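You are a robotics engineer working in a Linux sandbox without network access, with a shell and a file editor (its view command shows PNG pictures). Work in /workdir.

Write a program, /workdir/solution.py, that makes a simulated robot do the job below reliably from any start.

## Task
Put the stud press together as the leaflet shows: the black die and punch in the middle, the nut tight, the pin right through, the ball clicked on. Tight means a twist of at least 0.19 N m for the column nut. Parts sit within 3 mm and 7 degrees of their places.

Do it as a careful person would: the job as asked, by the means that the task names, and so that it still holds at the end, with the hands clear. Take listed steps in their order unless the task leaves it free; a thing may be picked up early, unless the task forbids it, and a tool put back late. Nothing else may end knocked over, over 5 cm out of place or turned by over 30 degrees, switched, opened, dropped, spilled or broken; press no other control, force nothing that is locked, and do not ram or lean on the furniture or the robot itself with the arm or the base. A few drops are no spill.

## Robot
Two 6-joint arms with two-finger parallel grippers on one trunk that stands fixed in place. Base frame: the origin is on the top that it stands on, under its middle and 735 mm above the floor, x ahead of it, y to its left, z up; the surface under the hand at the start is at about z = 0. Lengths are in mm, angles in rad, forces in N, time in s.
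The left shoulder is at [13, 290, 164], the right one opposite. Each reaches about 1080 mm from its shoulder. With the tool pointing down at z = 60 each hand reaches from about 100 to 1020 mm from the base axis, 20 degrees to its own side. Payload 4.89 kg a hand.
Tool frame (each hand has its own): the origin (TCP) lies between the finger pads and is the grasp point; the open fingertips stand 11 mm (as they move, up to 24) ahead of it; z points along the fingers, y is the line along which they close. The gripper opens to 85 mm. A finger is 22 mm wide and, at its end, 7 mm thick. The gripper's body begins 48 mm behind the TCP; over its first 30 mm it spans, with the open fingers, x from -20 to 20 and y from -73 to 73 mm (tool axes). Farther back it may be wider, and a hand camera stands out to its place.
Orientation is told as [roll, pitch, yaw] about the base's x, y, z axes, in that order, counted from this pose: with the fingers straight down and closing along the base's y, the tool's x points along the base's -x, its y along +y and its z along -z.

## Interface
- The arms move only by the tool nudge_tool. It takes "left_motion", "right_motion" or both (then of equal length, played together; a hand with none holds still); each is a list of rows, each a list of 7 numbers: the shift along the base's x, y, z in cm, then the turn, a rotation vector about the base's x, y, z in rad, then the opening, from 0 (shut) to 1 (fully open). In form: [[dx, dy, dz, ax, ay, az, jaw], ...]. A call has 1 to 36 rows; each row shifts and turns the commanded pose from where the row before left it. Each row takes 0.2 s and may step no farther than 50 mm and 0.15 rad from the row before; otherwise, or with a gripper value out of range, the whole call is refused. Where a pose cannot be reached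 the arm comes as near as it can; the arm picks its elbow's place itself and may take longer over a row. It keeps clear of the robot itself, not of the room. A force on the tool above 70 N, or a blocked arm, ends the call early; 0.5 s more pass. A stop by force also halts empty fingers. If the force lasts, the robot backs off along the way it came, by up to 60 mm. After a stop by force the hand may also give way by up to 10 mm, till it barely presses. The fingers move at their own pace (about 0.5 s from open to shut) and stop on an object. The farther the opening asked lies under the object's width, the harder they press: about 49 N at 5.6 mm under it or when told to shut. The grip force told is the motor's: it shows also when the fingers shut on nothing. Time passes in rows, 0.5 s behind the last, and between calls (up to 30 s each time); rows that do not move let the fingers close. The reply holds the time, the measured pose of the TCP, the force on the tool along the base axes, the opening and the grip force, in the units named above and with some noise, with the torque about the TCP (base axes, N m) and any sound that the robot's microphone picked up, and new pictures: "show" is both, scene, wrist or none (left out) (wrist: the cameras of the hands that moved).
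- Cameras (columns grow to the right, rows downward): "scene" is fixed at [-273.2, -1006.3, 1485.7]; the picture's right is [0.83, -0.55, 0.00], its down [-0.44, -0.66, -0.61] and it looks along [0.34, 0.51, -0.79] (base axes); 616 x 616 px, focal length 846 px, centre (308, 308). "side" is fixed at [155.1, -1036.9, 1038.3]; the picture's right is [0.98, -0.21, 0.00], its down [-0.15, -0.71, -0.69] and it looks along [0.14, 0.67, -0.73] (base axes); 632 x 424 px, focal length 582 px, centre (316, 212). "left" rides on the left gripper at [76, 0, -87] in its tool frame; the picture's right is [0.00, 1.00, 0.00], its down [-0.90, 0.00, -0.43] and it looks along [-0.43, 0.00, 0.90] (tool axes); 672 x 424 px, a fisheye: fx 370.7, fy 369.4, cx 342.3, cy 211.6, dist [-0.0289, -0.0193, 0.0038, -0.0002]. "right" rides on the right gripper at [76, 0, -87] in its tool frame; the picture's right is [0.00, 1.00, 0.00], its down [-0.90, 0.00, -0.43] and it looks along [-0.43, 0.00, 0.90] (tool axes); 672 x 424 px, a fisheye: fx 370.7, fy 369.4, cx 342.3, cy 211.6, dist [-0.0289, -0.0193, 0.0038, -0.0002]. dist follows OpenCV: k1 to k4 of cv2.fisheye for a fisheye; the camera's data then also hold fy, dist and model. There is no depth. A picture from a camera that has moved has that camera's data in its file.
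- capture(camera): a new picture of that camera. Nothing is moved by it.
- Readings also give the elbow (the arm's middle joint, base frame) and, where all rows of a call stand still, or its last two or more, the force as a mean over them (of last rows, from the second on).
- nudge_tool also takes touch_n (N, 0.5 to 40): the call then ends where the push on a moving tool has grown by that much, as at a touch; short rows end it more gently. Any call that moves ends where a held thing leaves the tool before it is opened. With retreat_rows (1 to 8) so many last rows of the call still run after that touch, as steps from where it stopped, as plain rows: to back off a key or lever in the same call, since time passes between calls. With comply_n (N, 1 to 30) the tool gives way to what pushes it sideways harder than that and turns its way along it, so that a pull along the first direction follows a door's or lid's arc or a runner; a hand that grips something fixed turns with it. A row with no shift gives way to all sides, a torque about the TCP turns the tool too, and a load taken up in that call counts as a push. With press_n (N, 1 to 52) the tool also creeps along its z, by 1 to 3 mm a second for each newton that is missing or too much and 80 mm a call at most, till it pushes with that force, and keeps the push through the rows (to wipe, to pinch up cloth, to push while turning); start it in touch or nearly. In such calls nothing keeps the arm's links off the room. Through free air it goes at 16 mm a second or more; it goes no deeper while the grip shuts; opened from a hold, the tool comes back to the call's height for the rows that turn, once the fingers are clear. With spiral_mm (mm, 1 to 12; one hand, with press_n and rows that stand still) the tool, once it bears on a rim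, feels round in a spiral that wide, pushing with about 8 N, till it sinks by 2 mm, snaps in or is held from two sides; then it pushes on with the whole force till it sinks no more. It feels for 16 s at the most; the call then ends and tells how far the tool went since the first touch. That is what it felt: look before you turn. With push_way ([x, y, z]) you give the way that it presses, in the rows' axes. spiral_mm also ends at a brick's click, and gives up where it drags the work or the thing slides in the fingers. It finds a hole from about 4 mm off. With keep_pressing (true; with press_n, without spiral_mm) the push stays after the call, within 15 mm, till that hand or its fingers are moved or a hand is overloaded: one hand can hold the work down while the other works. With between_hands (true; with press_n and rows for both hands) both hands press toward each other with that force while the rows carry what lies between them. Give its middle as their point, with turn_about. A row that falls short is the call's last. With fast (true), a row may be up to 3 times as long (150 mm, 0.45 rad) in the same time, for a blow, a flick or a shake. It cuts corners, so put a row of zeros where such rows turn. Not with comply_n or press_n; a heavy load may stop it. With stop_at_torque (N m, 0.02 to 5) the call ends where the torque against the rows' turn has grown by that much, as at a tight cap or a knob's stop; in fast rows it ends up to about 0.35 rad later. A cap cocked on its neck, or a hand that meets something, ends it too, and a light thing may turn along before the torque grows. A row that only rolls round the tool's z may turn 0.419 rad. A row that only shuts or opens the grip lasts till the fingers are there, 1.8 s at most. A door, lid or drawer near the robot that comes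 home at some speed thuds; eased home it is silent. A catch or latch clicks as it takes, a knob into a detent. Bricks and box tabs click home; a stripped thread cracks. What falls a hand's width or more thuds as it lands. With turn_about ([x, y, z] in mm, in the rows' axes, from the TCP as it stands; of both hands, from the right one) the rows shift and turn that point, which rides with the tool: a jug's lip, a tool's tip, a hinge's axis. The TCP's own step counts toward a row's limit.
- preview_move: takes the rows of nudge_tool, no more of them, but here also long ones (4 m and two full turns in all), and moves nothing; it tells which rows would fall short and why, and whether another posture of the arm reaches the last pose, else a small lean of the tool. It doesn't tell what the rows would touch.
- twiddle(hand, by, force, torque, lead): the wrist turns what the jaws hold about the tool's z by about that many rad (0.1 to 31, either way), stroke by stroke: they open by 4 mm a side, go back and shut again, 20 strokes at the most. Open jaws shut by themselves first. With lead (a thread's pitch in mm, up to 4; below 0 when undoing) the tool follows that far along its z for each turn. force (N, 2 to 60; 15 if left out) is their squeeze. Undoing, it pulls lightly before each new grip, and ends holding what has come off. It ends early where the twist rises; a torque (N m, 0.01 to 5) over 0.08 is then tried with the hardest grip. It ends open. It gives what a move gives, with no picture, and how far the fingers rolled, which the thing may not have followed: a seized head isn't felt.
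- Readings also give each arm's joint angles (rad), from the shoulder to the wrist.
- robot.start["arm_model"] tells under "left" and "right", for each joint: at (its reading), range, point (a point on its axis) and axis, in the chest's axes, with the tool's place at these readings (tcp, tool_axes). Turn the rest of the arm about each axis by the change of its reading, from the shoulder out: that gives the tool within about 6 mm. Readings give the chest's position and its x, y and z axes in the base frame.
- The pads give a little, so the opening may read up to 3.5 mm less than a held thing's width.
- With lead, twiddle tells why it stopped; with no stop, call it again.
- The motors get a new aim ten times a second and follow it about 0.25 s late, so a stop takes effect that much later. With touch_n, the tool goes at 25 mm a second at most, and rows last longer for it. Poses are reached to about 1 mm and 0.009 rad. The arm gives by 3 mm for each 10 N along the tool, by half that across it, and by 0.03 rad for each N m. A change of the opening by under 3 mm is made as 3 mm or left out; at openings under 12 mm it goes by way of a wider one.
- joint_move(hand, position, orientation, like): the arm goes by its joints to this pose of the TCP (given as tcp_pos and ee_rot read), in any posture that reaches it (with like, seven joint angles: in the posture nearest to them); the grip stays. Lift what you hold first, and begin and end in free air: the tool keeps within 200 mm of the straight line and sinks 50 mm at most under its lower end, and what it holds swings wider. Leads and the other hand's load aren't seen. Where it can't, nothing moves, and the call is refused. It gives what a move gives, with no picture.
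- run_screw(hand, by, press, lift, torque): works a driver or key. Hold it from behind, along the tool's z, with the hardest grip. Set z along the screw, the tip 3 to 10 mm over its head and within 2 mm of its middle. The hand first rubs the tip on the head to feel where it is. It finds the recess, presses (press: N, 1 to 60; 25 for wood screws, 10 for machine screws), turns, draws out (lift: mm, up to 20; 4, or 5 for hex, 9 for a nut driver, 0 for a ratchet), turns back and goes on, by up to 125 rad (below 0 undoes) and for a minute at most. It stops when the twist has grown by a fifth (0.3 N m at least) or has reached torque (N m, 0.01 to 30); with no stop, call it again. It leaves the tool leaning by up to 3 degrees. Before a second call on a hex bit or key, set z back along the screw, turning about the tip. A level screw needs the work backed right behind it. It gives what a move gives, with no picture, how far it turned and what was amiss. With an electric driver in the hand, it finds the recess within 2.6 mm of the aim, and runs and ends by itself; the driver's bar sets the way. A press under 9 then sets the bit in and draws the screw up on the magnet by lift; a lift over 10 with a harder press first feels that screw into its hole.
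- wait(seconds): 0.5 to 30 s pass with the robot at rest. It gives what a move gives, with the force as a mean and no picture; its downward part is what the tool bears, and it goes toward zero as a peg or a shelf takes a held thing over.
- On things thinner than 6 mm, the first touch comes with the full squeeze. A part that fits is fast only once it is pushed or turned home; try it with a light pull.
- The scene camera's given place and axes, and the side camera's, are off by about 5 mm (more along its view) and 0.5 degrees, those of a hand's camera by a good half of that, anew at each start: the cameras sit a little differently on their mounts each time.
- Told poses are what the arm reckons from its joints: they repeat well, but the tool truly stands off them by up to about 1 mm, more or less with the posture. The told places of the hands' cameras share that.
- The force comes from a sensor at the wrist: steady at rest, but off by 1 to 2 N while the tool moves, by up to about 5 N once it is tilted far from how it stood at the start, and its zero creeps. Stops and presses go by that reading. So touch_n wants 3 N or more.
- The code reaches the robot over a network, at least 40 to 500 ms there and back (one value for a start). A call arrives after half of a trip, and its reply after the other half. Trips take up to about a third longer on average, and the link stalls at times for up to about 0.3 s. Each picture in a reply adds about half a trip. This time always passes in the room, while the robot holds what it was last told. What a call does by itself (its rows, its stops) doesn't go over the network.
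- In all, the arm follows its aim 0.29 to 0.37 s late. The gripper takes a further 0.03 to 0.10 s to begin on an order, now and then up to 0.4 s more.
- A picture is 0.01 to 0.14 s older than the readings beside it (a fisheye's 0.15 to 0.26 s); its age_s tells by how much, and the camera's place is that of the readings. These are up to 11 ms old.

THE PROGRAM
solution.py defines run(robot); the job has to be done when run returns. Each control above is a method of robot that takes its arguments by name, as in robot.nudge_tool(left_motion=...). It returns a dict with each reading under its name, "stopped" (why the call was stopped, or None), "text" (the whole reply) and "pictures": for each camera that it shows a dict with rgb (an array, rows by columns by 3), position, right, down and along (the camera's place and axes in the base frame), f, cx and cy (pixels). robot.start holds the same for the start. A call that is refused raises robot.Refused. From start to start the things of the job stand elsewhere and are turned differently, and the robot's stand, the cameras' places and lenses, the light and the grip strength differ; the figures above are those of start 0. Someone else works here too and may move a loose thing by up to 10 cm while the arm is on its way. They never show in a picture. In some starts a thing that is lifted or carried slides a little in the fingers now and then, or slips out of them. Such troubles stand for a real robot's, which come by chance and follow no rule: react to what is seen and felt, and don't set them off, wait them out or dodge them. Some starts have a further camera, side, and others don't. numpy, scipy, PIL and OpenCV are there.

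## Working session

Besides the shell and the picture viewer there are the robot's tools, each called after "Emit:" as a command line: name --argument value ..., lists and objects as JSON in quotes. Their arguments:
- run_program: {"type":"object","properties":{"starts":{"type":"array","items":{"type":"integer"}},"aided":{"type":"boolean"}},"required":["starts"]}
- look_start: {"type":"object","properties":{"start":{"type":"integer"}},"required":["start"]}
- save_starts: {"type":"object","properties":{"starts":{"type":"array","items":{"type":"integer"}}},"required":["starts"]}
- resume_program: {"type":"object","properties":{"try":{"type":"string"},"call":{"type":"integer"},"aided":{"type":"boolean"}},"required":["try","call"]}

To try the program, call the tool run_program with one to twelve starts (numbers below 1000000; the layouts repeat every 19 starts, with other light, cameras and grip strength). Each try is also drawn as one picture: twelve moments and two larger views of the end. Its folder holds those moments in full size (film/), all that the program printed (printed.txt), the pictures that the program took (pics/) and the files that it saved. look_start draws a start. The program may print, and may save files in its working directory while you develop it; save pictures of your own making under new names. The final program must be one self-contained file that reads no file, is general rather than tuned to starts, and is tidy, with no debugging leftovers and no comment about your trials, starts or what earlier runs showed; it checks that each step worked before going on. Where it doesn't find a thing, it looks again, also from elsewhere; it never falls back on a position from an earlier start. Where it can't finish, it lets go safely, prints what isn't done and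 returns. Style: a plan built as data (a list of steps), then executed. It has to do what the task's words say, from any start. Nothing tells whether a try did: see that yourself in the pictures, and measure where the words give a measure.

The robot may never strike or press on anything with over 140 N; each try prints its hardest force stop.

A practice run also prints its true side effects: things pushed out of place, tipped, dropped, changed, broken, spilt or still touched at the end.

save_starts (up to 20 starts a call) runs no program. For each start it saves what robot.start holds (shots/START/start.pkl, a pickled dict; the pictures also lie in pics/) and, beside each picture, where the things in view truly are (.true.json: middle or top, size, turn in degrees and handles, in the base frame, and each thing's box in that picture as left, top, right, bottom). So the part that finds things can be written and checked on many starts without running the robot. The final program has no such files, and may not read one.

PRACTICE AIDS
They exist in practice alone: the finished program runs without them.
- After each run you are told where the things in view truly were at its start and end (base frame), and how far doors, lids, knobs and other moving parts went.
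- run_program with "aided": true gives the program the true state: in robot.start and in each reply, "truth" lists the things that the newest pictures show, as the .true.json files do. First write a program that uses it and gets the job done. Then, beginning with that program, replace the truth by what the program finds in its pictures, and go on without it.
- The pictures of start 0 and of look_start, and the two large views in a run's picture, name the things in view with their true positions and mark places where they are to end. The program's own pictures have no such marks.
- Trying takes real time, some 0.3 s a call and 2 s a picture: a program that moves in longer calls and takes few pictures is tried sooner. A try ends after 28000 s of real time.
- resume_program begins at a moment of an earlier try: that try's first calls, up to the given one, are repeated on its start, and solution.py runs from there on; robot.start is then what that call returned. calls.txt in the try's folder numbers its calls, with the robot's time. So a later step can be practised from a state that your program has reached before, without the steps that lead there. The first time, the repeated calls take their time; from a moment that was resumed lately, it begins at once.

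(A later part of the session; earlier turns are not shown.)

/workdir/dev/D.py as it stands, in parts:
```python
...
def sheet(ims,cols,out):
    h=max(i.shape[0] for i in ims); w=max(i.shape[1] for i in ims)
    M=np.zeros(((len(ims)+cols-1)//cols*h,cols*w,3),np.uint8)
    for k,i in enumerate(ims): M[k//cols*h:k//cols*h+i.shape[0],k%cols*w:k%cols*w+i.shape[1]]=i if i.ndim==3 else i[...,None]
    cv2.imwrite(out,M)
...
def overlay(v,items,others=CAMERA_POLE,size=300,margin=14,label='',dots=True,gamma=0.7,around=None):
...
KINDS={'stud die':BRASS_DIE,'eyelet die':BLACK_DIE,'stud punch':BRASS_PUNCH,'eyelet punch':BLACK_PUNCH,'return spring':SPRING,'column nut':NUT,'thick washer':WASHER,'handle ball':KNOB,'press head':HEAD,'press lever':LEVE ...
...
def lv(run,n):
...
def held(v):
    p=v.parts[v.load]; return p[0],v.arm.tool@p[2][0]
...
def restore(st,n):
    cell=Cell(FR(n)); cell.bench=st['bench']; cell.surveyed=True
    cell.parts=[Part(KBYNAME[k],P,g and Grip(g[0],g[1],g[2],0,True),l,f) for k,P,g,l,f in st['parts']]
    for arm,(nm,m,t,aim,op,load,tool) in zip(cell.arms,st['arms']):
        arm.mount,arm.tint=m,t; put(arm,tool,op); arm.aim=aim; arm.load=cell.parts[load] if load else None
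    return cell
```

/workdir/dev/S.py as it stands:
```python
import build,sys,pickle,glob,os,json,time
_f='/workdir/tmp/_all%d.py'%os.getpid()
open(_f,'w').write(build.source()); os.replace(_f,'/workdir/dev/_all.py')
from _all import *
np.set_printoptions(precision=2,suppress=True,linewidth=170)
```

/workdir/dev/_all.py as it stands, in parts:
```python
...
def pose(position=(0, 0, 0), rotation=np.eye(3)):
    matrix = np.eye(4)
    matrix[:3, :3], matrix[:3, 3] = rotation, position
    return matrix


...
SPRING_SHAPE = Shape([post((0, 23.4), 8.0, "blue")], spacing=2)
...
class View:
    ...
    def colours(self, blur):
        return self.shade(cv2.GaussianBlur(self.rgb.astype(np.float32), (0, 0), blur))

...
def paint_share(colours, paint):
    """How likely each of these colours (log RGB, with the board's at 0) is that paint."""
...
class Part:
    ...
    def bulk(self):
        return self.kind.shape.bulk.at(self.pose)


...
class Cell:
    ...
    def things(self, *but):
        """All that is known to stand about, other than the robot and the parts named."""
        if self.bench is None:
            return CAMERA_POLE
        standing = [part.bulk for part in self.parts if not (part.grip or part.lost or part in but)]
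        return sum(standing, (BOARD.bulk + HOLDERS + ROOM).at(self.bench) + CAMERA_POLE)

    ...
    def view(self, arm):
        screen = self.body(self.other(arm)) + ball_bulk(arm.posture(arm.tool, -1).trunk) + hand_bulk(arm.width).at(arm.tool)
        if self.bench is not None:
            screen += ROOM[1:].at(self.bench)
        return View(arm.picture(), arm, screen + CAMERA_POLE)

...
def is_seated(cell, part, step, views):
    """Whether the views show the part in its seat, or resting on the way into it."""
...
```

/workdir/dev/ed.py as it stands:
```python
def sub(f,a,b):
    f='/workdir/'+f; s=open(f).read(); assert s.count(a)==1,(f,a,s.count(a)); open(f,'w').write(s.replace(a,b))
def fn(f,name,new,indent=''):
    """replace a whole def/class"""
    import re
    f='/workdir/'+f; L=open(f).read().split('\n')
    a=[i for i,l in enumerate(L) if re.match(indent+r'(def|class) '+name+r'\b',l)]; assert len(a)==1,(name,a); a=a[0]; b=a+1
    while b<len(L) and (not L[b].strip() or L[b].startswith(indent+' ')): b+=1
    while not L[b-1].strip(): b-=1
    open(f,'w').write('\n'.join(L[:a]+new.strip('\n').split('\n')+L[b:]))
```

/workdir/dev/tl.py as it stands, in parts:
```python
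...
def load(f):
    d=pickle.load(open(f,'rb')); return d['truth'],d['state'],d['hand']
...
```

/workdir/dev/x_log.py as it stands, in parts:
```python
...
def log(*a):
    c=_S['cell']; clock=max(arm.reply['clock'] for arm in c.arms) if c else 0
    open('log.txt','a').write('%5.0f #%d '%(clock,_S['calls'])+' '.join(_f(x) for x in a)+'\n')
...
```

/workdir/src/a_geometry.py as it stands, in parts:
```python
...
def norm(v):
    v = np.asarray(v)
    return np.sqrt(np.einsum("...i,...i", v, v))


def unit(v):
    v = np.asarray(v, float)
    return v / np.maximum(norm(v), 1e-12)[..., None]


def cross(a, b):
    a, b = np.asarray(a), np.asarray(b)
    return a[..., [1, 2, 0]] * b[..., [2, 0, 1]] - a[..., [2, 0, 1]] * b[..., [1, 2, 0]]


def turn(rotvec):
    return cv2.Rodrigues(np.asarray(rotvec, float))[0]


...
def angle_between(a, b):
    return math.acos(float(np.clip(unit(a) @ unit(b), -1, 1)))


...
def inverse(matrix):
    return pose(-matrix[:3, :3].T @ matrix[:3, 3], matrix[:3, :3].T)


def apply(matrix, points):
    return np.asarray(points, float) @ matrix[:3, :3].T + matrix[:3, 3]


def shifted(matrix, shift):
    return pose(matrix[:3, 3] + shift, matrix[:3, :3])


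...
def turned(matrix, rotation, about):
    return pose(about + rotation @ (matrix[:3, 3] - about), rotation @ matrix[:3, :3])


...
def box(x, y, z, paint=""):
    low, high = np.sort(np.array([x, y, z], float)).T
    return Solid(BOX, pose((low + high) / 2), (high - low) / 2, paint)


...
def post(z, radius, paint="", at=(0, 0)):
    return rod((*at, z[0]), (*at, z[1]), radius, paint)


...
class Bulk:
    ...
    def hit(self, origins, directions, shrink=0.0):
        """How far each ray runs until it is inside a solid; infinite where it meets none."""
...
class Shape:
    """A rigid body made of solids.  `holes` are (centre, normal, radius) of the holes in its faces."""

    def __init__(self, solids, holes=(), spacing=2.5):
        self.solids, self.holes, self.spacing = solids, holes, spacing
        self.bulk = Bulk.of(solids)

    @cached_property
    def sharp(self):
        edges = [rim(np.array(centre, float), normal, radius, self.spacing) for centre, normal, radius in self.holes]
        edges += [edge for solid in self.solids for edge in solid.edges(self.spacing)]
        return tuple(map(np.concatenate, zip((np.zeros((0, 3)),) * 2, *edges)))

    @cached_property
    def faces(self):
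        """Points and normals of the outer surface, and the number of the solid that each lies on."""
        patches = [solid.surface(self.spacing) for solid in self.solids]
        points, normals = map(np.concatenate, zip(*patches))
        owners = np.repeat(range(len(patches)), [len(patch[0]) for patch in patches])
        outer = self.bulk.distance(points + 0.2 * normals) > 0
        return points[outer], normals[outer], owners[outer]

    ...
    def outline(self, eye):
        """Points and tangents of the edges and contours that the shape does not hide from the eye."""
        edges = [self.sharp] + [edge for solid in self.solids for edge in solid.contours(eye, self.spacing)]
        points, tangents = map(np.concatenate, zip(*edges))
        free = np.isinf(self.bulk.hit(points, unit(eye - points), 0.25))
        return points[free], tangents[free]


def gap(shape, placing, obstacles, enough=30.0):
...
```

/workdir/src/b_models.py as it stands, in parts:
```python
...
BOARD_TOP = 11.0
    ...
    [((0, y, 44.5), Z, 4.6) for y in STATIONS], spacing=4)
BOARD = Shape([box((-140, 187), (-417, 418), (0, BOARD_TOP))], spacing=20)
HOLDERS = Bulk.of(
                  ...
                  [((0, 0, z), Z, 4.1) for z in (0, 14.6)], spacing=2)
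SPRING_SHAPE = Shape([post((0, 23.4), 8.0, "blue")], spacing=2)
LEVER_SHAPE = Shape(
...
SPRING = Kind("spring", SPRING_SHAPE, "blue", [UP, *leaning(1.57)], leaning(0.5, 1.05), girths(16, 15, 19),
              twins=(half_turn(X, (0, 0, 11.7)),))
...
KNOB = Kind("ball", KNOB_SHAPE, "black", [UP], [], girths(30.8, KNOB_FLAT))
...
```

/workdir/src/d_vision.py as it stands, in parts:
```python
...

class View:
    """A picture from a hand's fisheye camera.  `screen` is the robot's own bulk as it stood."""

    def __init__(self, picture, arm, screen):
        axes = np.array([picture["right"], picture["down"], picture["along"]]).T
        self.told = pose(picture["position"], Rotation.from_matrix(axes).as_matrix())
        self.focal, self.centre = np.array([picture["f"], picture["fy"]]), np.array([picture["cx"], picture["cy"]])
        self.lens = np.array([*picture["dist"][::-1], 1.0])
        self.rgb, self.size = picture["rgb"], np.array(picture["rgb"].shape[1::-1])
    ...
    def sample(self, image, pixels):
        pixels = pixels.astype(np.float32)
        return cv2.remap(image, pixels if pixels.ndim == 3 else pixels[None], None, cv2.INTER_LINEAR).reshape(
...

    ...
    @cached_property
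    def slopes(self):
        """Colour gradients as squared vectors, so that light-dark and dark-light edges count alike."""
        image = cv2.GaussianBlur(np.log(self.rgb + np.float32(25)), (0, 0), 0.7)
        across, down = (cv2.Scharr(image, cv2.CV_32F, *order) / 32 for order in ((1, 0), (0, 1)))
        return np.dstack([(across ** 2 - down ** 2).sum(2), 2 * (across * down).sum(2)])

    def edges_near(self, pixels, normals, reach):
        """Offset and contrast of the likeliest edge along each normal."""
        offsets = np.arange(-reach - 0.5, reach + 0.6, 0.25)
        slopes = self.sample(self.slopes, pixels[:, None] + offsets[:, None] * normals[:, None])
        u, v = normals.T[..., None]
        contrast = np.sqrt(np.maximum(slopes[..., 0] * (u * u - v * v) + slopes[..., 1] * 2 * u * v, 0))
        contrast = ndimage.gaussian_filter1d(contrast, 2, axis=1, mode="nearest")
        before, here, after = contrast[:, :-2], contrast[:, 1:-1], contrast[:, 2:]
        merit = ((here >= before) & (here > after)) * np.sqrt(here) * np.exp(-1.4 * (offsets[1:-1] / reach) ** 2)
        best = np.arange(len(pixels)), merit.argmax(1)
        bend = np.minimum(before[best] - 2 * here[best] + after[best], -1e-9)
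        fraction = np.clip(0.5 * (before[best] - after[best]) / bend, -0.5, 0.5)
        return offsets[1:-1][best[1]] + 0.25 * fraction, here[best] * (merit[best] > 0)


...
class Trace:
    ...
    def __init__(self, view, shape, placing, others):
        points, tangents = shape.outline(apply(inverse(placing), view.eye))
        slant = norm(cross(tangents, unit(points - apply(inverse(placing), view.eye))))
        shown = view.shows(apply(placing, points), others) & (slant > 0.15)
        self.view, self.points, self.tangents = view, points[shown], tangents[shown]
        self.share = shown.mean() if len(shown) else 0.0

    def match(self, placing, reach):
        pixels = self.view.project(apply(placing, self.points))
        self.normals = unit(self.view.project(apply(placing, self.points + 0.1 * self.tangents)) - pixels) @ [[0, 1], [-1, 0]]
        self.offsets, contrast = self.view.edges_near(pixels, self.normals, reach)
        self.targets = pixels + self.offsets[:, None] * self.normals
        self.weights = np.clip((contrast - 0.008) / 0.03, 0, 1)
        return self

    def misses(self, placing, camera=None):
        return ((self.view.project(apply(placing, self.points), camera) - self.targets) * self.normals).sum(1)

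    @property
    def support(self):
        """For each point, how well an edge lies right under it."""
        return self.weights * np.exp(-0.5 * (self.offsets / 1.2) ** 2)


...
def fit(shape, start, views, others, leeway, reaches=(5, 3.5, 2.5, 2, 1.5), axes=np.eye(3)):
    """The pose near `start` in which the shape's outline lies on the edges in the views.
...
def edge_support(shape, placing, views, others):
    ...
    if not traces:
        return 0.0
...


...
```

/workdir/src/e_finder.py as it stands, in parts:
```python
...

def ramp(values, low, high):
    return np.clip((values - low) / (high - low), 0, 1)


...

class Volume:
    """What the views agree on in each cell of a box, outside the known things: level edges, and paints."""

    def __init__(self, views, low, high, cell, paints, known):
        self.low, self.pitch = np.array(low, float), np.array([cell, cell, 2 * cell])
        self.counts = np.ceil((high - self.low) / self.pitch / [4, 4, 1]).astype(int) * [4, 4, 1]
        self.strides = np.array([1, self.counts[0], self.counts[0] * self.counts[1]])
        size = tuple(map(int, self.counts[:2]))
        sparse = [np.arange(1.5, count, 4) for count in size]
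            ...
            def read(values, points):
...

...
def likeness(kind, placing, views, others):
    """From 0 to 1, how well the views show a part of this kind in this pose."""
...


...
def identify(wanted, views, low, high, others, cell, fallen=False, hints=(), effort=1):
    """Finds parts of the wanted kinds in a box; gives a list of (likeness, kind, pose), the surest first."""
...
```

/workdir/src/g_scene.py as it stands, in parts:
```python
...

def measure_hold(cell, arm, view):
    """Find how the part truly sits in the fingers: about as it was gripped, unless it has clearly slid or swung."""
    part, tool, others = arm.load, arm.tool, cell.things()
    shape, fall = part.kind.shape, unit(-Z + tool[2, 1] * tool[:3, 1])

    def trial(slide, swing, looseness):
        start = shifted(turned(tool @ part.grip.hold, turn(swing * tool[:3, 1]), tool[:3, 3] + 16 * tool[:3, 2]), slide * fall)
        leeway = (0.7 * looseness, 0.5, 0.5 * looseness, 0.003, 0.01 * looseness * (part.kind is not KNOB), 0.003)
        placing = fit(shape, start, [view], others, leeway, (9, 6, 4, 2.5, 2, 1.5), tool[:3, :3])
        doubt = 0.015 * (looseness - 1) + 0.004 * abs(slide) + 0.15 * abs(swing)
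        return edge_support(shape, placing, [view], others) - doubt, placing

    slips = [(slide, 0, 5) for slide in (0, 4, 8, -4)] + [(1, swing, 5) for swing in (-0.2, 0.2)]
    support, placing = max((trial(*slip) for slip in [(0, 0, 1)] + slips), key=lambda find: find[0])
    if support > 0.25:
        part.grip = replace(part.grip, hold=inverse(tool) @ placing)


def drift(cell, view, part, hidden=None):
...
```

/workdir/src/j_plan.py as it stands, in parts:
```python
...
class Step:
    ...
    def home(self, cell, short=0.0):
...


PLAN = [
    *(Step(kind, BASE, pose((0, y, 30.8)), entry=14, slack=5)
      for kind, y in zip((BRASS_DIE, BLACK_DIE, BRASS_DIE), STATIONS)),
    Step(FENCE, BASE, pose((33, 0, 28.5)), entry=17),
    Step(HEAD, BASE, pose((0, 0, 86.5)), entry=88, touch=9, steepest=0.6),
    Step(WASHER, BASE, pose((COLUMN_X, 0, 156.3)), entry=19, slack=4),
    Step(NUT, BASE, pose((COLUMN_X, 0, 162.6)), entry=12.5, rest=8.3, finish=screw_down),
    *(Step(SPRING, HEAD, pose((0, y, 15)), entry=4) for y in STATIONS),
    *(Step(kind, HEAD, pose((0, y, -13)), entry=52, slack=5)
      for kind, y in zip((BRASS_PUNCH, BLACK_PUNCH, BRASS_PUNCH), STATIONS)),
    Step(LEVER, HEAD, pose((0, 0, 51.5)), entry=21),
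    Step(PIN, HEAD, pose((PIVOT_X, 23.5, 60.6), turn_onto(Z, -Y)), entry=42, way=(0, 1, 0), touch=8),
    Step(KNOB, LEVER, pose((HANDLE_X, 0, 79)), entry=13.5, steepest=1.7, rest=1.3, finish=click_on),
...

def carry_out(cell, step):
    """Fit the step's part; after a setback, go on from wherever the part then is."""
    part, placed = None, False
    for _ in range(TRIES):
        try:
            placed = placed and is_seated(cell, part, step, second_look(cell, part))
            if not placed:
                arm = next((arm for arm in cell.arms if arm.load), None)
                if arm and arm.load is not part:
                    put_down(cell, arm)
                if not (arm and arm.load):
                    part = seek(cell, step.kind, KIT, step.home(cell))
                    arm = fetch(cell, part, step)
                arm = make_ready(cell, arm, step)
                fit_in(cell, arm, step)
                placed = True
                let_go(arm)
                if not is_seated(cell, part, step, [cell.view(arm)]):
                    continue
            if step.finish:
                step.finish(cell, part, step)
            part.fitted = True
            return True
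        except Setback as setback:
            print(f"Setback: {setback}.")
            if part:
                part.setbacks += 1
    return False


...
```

View /workdir/tmp/o.png

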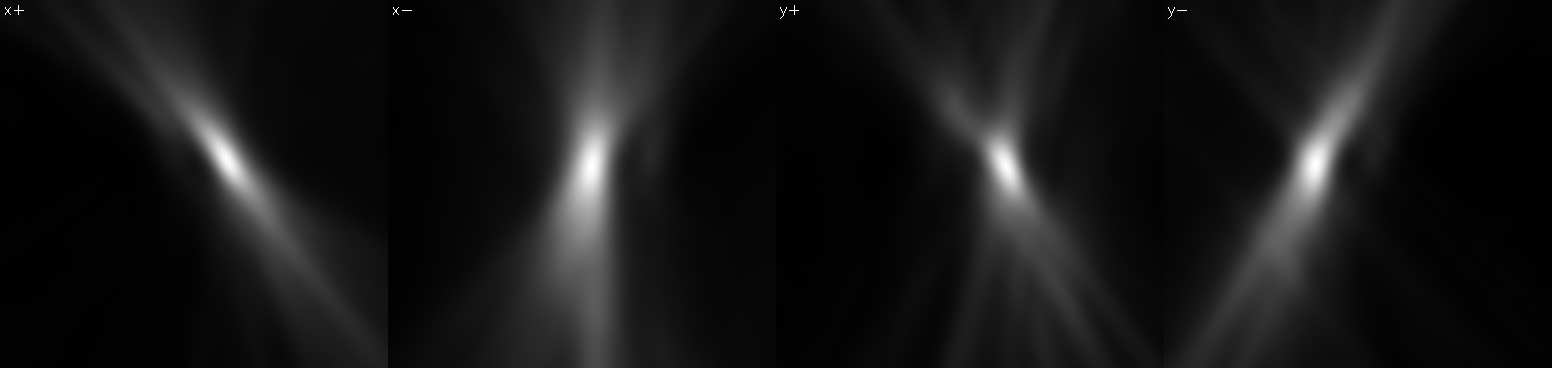

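```bash
cd /workdir/dev; grep -h "is_seated\|STEP" ../runs/016_start[01345]/log.txt | awk '/STEP/{k=$6} /is_seated/ && k=="spring"{print $5,$6}' | tr -d "[],'" | sed 's/like//' | tr '\n' ';'; cat > t29.py <<'EOF'
from D import *
ims=[]
for run,n,y in (('016_start0',81,None),('016_start0',93,None),('016_start1',87,None),('016_start5',69,None),('016_start0',95,0),('016_start1',89,0),('016_start3',73,0),('016_start4',76,0),('016_start5',76,0),('016_start0',77,52)):
    v=lv(run,n); T=held(v)[1] if y is None else v.bench@pose((0,y,102))
    a=overlay(v,[(SPRING_SHAPE,T)],size=300,margin=35,label=run[-1]+v.name)
    m=paint_share(v.colours(1.5),'blue'); v.rgb=np.dstack([(m*255).astype(np.uint8)]*3)
    ims+=[a,overlay(v,[(SPRING_SHAPE,T)],size=300,margin=35,gamma=1)]
sheet(ims[0:10:2]+ims[1:10:2]+ims[10::2]+ims[11::2],5,'../tmp/o.png')
EOF
python3 t29.py
```

```text
v077 ;v083 ;v084 v085;v095 ;v100 ;v081 ;v082 v083;v089 ;v094 ;v095 v096;v067 ;v073 ;v090 ;v070 ;v076 ;v082 ;v070 ;v076 ;v084 ;
```

View /workdir/tmp/o.png

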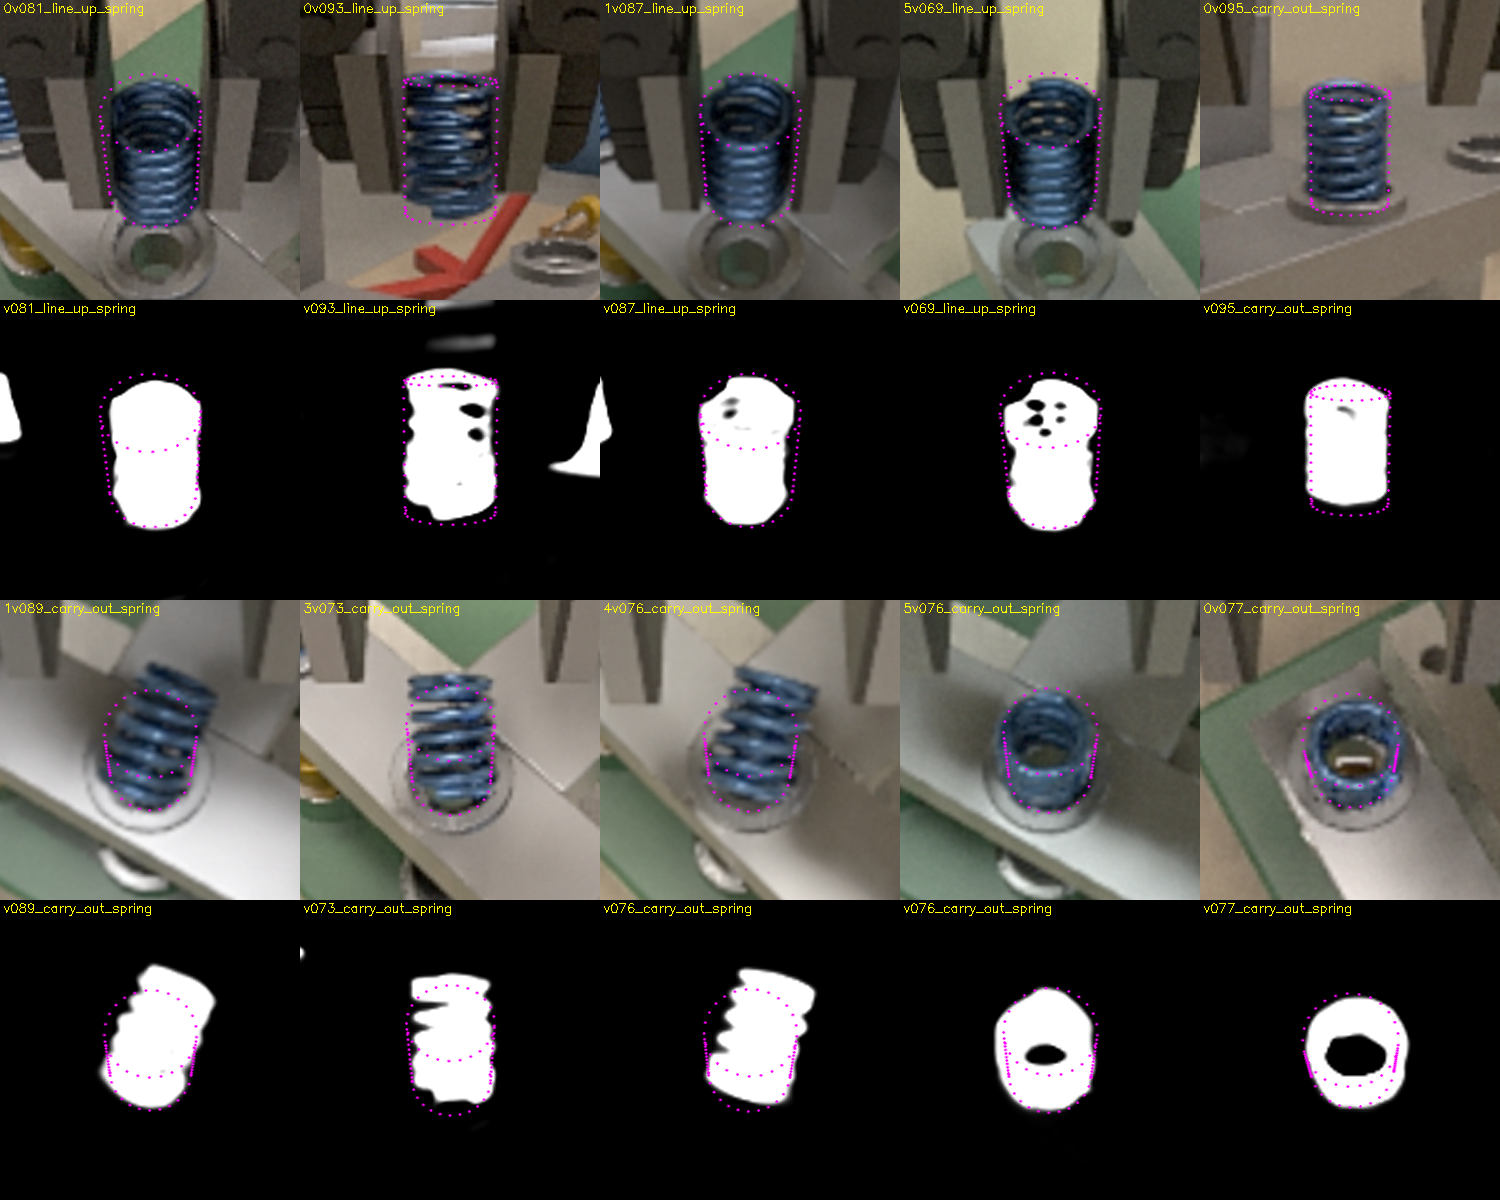

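```bash
cd /workdir/dev; python3 - <<'EOF'
from ed import *
sub('src/a_geometry.py','''    """A rigid body made of solids.  `holes` are (centre, normal, radius) of the holes in its faces."""

    def __init__(self, solids, holes=(), spacing=2.5):
        self.solids, self.holes, self.spacing = solids, holes, spacing
''','''    """A rigid body made of solids.  `holes` are (centre, normal, radius) of the holes in its faces.

    A `ribbed` one shows edges all over, so that it is told only by the silhouette of its paint.
    """

    def __init__(self, solids, holes=(), spacing=2.5, ribbed=False):
        self.solids, self.holes, self.spacing, self.ribbed = solids, holes, spacing, ribbed
''')
sub('src/a_geometry.py','''        free = np.isinf(self.bulk.hit(points, unit(eye - points), 0.25))
''','''        free = np.isinf(self.bulk.hit(points, unit(eye - points), 0.25))
        if self.ribbed:
            free &= np.isinf(self.bulk.hit(points, unit(points - eye), 0.25))
''')
sub('src/b_models.py','''Shape([post((0, 23.4), 8.0, "blue")], spacing=2)''','''Shape([post((0, 23.4), 8.0, "blue")], spacing=2, ribbed=True)''')
sub('src/b_models.py','box((-140, 187), (-417, 418), (0, BOARD_TOP))','box((-140, 190), (-420, 420), (0, BOARD_TOP))')
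# paints move up to the picture layer
s=open('/workdir/src/e_finder.py').read(); a=s.index('def ramp('); b=s.index('class Volume')
open('/workdir/src/e_finder.py','w').write(s[:a]+s[b:])
sub('src/d_vision.py','class View:',s[a:b]+'''def squared_slopes(image):
    """Gradients as squared vectors, so that light-dark and dark-light edges count alike."""
    across, down = (np.atleast_3d(cv2.Scharr(image, cv2.CV_32F, *order)) / 32 for order in ((1, 0), (0, 1)))
    return np.dstack([(across ** 2 - down ** 2).sum(2), 2 * (across * down).sum(2)])


class View:''')
fn('src/d_vision.py','slopes','''
    def slopes(self):
        return squared_slopes(cv2.GaussianBlur(np.log(self.rgb + np.float32(25)), (0, 0), 0.7))

    @cached_property
    def blue_slopes(self):
        mask = cv2.morphologyEx(paint_share(self.colours(1), "blue"), cv2.MORPH_CLOSE, np.ones((5, 5)))
        return squared_slopes(cv2.GaussianBlur(0.25 * mask, (0, 0), 1.2))
''','    ')
sub('src/d_vision.py','def edges_near(self, pixels, normals, reach):','def edges_near(self, slopes, pixels, normals, reach):')
sub('src/d_vision.py','self.sample(self.slopes, pixels[:, None]','self.sample(slopes, pixels[:, None]')
sub('src/d_vision.py','''        self.share = shown.mean() if len(shown) else 0.0
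''','''        self.slopes = view.blue_slopes if shape.ribbed else view.slopes
        self.slop = 1 + shape.ribbed * 0.4 * view.focal[0] / norm(view.eye - placing[:3, 3])
''')
sub('src/d_vision.py','self.view.edges_near(pixels, self.normals, reach)','self.view.edges_near(self.slopes, pixels, self.normals, reach * self.slop)')
sub('src/d_vision.py','''* self.normals).sum(1)

''','''* self.normals).sum(1) / self.slop

''')
sub('src/d_vision.py','(self.offsets / 1.2) ** 2','(self.offsets / self.slop / 1.2) ** 2')
fn('src/g_scene.py','measure_hold','''
def measure_hold(cell, arm, view):
    """Find how the part truly sits in the fingers: about as it was gripped, unless it has clearly slid or swung."""
    part, tool, others = arm.load, arm.tool, cell.things()
    shape, across = part.kind.shape, tool[:3, 1]
    fall = unit(tool[2, 1] * across - Z)

    def trial(slide, swing):
        start = shifted(turned(tool @ part.grip.hold, turn(swing * across), apply(tool, Z * 16)), slide * fall)
        leeway = (0.8, 0.5, 2 if slide else 0.5, 0.003, 0.06 if swing else 0.008, 0.003)
        placing = fit(shape, start, [view], others, leeway, (9, 6, 4, 2.5, 2, 1.5), np.column_stack([cross(across, fall), across, fall]))
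        return edge_support(shape, placing, [view], others) - 0.14 * bool(slide) - 0.08 * bool(swing), placing

    slips = [(slide, 0) for slide in (0, 2, 5, 9, -2, -5)] + [(1, swing) for swing in (-0.3, -0.12, 0.12, 0.3) if part.kind is not KNOB]
    support, placing = max((trial(*slip) for slip in slips), key=lambda find: find[0])
    if support > 0.25:
        part.grip = replace(part.grip, hold=inverse(tool) @ placing)
''')
sub('src/j_plan.py','pose((0, 0, 86.5))','pose((0, 0, 86))')
sub('src/j_plan.py','pose((0, y, 15))','pose((0, y, 15.8))')
sub('src/j_plan.py','pose((0, y, -13))','pose((0, y, -12.3))')
sub('src/j_plan.py','pose((0, 0, 51.5))','pose((0, 0, 52))')
sub('src/j_plan.py','23.5, 60.6)','23.5, 61)')
EOF
grep -n "\.share" ../src/*.py; cat > t30.py <<'EOF'
from D import *
import re
def tr(v,k,P): return min((t for t in v.truth if KINDS.get(t['name']) is k),key=lambda t:norm(t['centre']-P),default=None)
for s in (0,1,3,4,5):
    run=f'016_start{s}'; last=None; ex=[]
    for f in sorted(glob.glob(f'../runs/{run}/v*_spring.pkl')):
        nm=os.path.basename(f); n=int(nm[1:4]); v=lv(run,n); cell=restore(v.state,s)
        if 'line_up' in nm and not (last and 'line_up' in last):
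            arm=[a for a in cell.arms if a.load][0]; h=arm.load.grip.hold; measure_hold(cell,arm,v); H=arm.load.grip.hold; P=apply(arm.tool@H,SPRING_SHAPE.centre)
            print(s,n,'hold d',apply(H,SPRING_SHAPE.centre)-apply(h,SPRING_SHAPE.centre),'rot %.1f'%np.degrees(angle_between(H[:3,2],h[:3,2])),'sup %.2f'%edge_support(SPRING_SHAPE,arm.tool@H,[v],cell.things()),'err',P-tr(v,SPRING,P)['centre'])
        if 'carry_out' in nm:
            k=sum(p.fitted for p in cell.parts)-1; step=PLAN[k]; head=step.support(cell); head.pose=cell.bench@PLAN[4].seat
            part=min((p for p in cell.parts if p.kind is SPRING and not p.fitted),key=lambda p:norm(p.middle-step.home(cell)[:3,3]))
            import _all; L=[]; o=_all.likeness
            def lk(*a): L.append((round(o(*a),2),a[1])); return L[-1][0]
            _all.likeness=lk; r=is_seated(cell,part,step,[v]); _all.likeness=o
            t=tr(v,SPRING,part.middle); print(s,n,'   seat',r,[l[0] for l in L],'truth tilt',t['tilt'],round(norm(t['centre']-part.middle)))
        if 'examine' in nm: ex.append(v)
        if 'pick_up' in nm:
            P=apply(v.arm.tool,Z*60); part=min((p for p in cell.parts if p.kind is SPRING and not p.fitted),key=lambda p:norm(p.middle-P)); c=part.middle*[1,1,0]; w=np.array([50,50,0])
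            fs=identify([SPRING],ex[-2:],c-w,c+w+Z*80,cell.things(part),1.5); sc,_,T=fs[0]; Q=apply(T,SPRING_SHAPE.centre); t=tr(v,SPRING,Q); ti=np.degrees(angle_between(T[:3,2],Z))
            print(s,n,'      exam %.2f'%sc,Q-t['centre'],'old',part.middle-t['centre'],round(min(ti,180-ti)),t['tilt'],'picklike %.2f'%likeness(SPRING,fit(SPRING_SHAPE,T,[v],cell.things(part),(1.5,1.5,.3,.005,.005,0),(6,4,3,2,1.5)),[v],cell.things(part)))
        last=nm
EOF
python3 t30.py | sed 's/np.float64//g' | sort -k3,3 -s
```

```text
0 75       exam 0.73 [ 0.81 -0.65 -0.63] old [ 1.01 -0.9   0.38] 7 0 picklike 0.67
0 80       exam 0.87 [ 0.63 -0.7  -0.94] old [ 0.9  -0.68  0.24] 1 0 picklike 0.93
0 92       exam 0.48 [ 0.63  0.53 -2.21] old [-0.38  2.06 -0.38] 86 90 picklike 0.43
0 98       exam 0.91 [ 0.85 -0.16 -0.89] old [ 0.75 -0.36  0.21] 0 0 picklike 0.84
1 78       exam 0.81 [-0.68 -0.07 -1.68] old [-0.53  0.03  0.36] 1 0 picklike 0.88
1 86       exam 0.84 [ 0.96  1.16 -1.75] old [0.83 1.09 0.41] 1 0 picklike 0.93
1 92       exam 0.40 [-5.45  5.52 -7.19] old [ 0.45  1.52 -2.8 ] 77 0 picklike 0.26
3 65       exam 0.93 [ 0.23  0.33 -1.15] old [0.25 0.21 0.26] 1 0 picklike 0.94
3 70       exam 0.84 [ 0.55  0.6  -1.18] old [0.76 0.81 0.27] 1 0 picklike 0.88
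3 76       exam 0.95 [-0.08  0.18 -0.98] old [-0.32  0.17  0.16] 1 0 picklike 0.95
3 79       exam 0.90 [-0.03  0.35 -0.42] old [-0.15  0.17  0.35] 0 0 picklike 0.94
3 82       exam 0.92 [ 0.24  0.1  -1.29] old [0.21 0.26 0.37] 1 0 picklike 0.96
3 85       exam 0.92 [ 0.27  0.04 -0.92] old [0.18 0.   0.22] 0 0 picklike 0.96
3 88       exam 0.90 [-0.05  0.16 -0.38] old [-0.19  0.27  0.23] 0 0 picklike 0.95
4 67       exam 0.90 [ 1.35  0.08 -1.21] old [1.22 0.3  0.36] 1 0 picklike 0.94
4 73       exam 0.91 [ 1.38  0.05 -0.68] old [1.03 1.22 0.26] 0 0 picklike 0.85
4 79       exam 0.87 [ 0.93  0.55 -1.73] old [1.04 0.49 0.35] 0 0 picklike 0.95
5 68       exam 0.85 [-0.44 -1.11 -1.21] old [-0.45 -1.09  0.43] 1 0 picklike 0.83
5 73       exam 0.84 [-0.51 -0.95 -1.77] old [-0.7  -0.88  0.55] 0 0 picklike 0.85
5 79       exam 0.95 [-0.61 -1.03 -0.99] old [-0.37 -0.94  0.54] 0 0 picklike 0.96
5 82       exam 0.92 [-0.63 -0.97 -0.91] old [-0.7  -1.17 -2.23] 0 0 picklike 0.95
0 77    seat False [] truth tilt 0 0
0 83    seat False [(0.0)] truth tilt 0 52
0 95    seat True [(0.73)] truth tilt 15 3
0 100    seat True [(0.82)] truth tilt 0 1
1 81    seat True [(0.92)] truth tilt 0 1
1 89    seat True [(0.45)] truth tilt 60 5
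1 94    seat False [(0.29)] truth tilt 110 13
3 67    seat True [(0.98)] truth tilt 0 1
3 73    seat True [(0.71)] truth tilt 52 5
3 90    seat True [(0.94)] truth tilt 0 1
4 70    seat True [(0.92)] truth tilt 0 1
4 76    seat True [(0.43)] truth tilt 69 4
4 82    seat False [] truth tilt 0 2
5 70    seat True [(0.59)] truth tilt 63 6
5 76    seat True [(0.83)] truth tilt 0 2
5 84    seat True [(0.96)] truth tilt 0 3
0 76 hold d [ 0.21 -0.65  0.44] rot 0.2 sup 0.88 err [ 0.23 -1.55 -0.4 ]
0 81 hold d [ 0.38 -0.5   0.86] rot 0.2 sup 0.83 err [ 0.64 -0.62 -1.13]
0 93 hold d [-1.1   0.09  0.23] rot 0.0 sup 0.64 err [-0.76  1.06 -1.26]
0 99 hold d [ 0.59 -0.76  0.49] rot 0.1 sup 0.94 err [ 0.37 -0.65 -0.61]
1 79 hold d [-0.08 -0.25  0.59] rot 0.2 sup 0.58 err [-0.49  0.55 -0.26]
1 87 hold d [-2.71  0.45  3.72] rot 0.1 sup 0.83 err [ 1.76  2.04 -2.48]
1 93 hold d [-1.27  0.38  0.65] rot 0.3 sup 0.87 err [ 1.23  2.52 -2.02]
3 66 hold d [-1.5   0.16  0.32] rot 0.2 sup 0.77 err [ 0.08  0.34 -0.38]
3 71 hold d [-0.08  0.12  0.86] rot 0.2 sup 0.87 err [ 0.72  0.89 -0.43]
3 89 hold d [-1.43  0.24  0.47] rot 0.3 sup 0.92 err [-0.33 -0.22 -0.55]
4 68 hold d [-3.49 -0.33  4.79] rot 0.2 sup 0.91 err [ 2.47  2.58 -5.04]
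4 74 hold d [-2.86 -0.31  4.75] rot 0.2 sup 0.83 err [ 2.01  1.75 -3.7 ]
4 80 hold d [-0.96 -0.36  0.08] rot 0.1 sup 0.79 err [0.52 0.36 1.05]
5 69 hold d [0.19 0.3  0.67] rot 0.1 sup 0.71 err [-0.52 -0.73 -0.33]
5 74 hold d [-0.29 -0.22  0.3 ] rot 0.2 sup 0.81 err [-0.39 -1.09  0.14]
5 83 hold d [-0.44 -0.3   0.11] rot 0.1 sup 0.98 err [ 0.33 -0.37 -1.48]
```

```bash
cd /workdir; wc -l src/*.py dev/*.py; ls runs | tail -5
```

```text
   305 src/a_geometry.py
   187 src/b_models.py
   214 src/c_arm.py
   218 src/d_vision.py
   197 src/e_finder.py
   238 src/f_cell.py
   169 src/g_scene.py
   142 src/h_grips.py
   228 src/i_actions.py
    99 src/j_plan.py
    81 dev/D.py
     5 dev/S.py
  2015 dev/_all.py
   191 dev/a_geometry_old.py
    52 dev/arm0.py
    42 dev/base.py
     6 dev/build.py
    10 dev/ed.py
   105 dev/models0.py
    17 dev/mont.py
    18 dev/show.py
    52 dev/t1.py
    11 dev/t10.py
    23 dev/t11.py
     9 dev/t12.py
    17 dev/t13.py
    11 dev/t14.py
     8 dev/t15.py
     6 dev/t16.py
    37 dev/t17.py
    19 dev/t18.py
    21 dev/t2.py
     9 dev/t20.py
    27 dev/t21.py
    17 dev/t22.py
    12 dev/t23.py
     8 dev/t24.py
    10 dev/t25.py
    14 dev/t26.py
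     4 dev/t27.py
    22 dev/t28.py
     8 dev/t29.py
    19 dev/t3.py
    23 dev/t30.py
    20 dev/t4.py
    39 dev/t5.py
     8 dev/t6.py
    23 dev/t7.py
    10 dev/t8.py
    29 dev/t9.py
    31 dev/tl.py
    17 dev/v.py
    79 dev/vlib.py
    45 dev/x_collect.py
   102 dev/x_log.py
    32 dev/x_prev.py
  5361 total
016_start3
016_start4
016_start5
016_start6
016_start7
```

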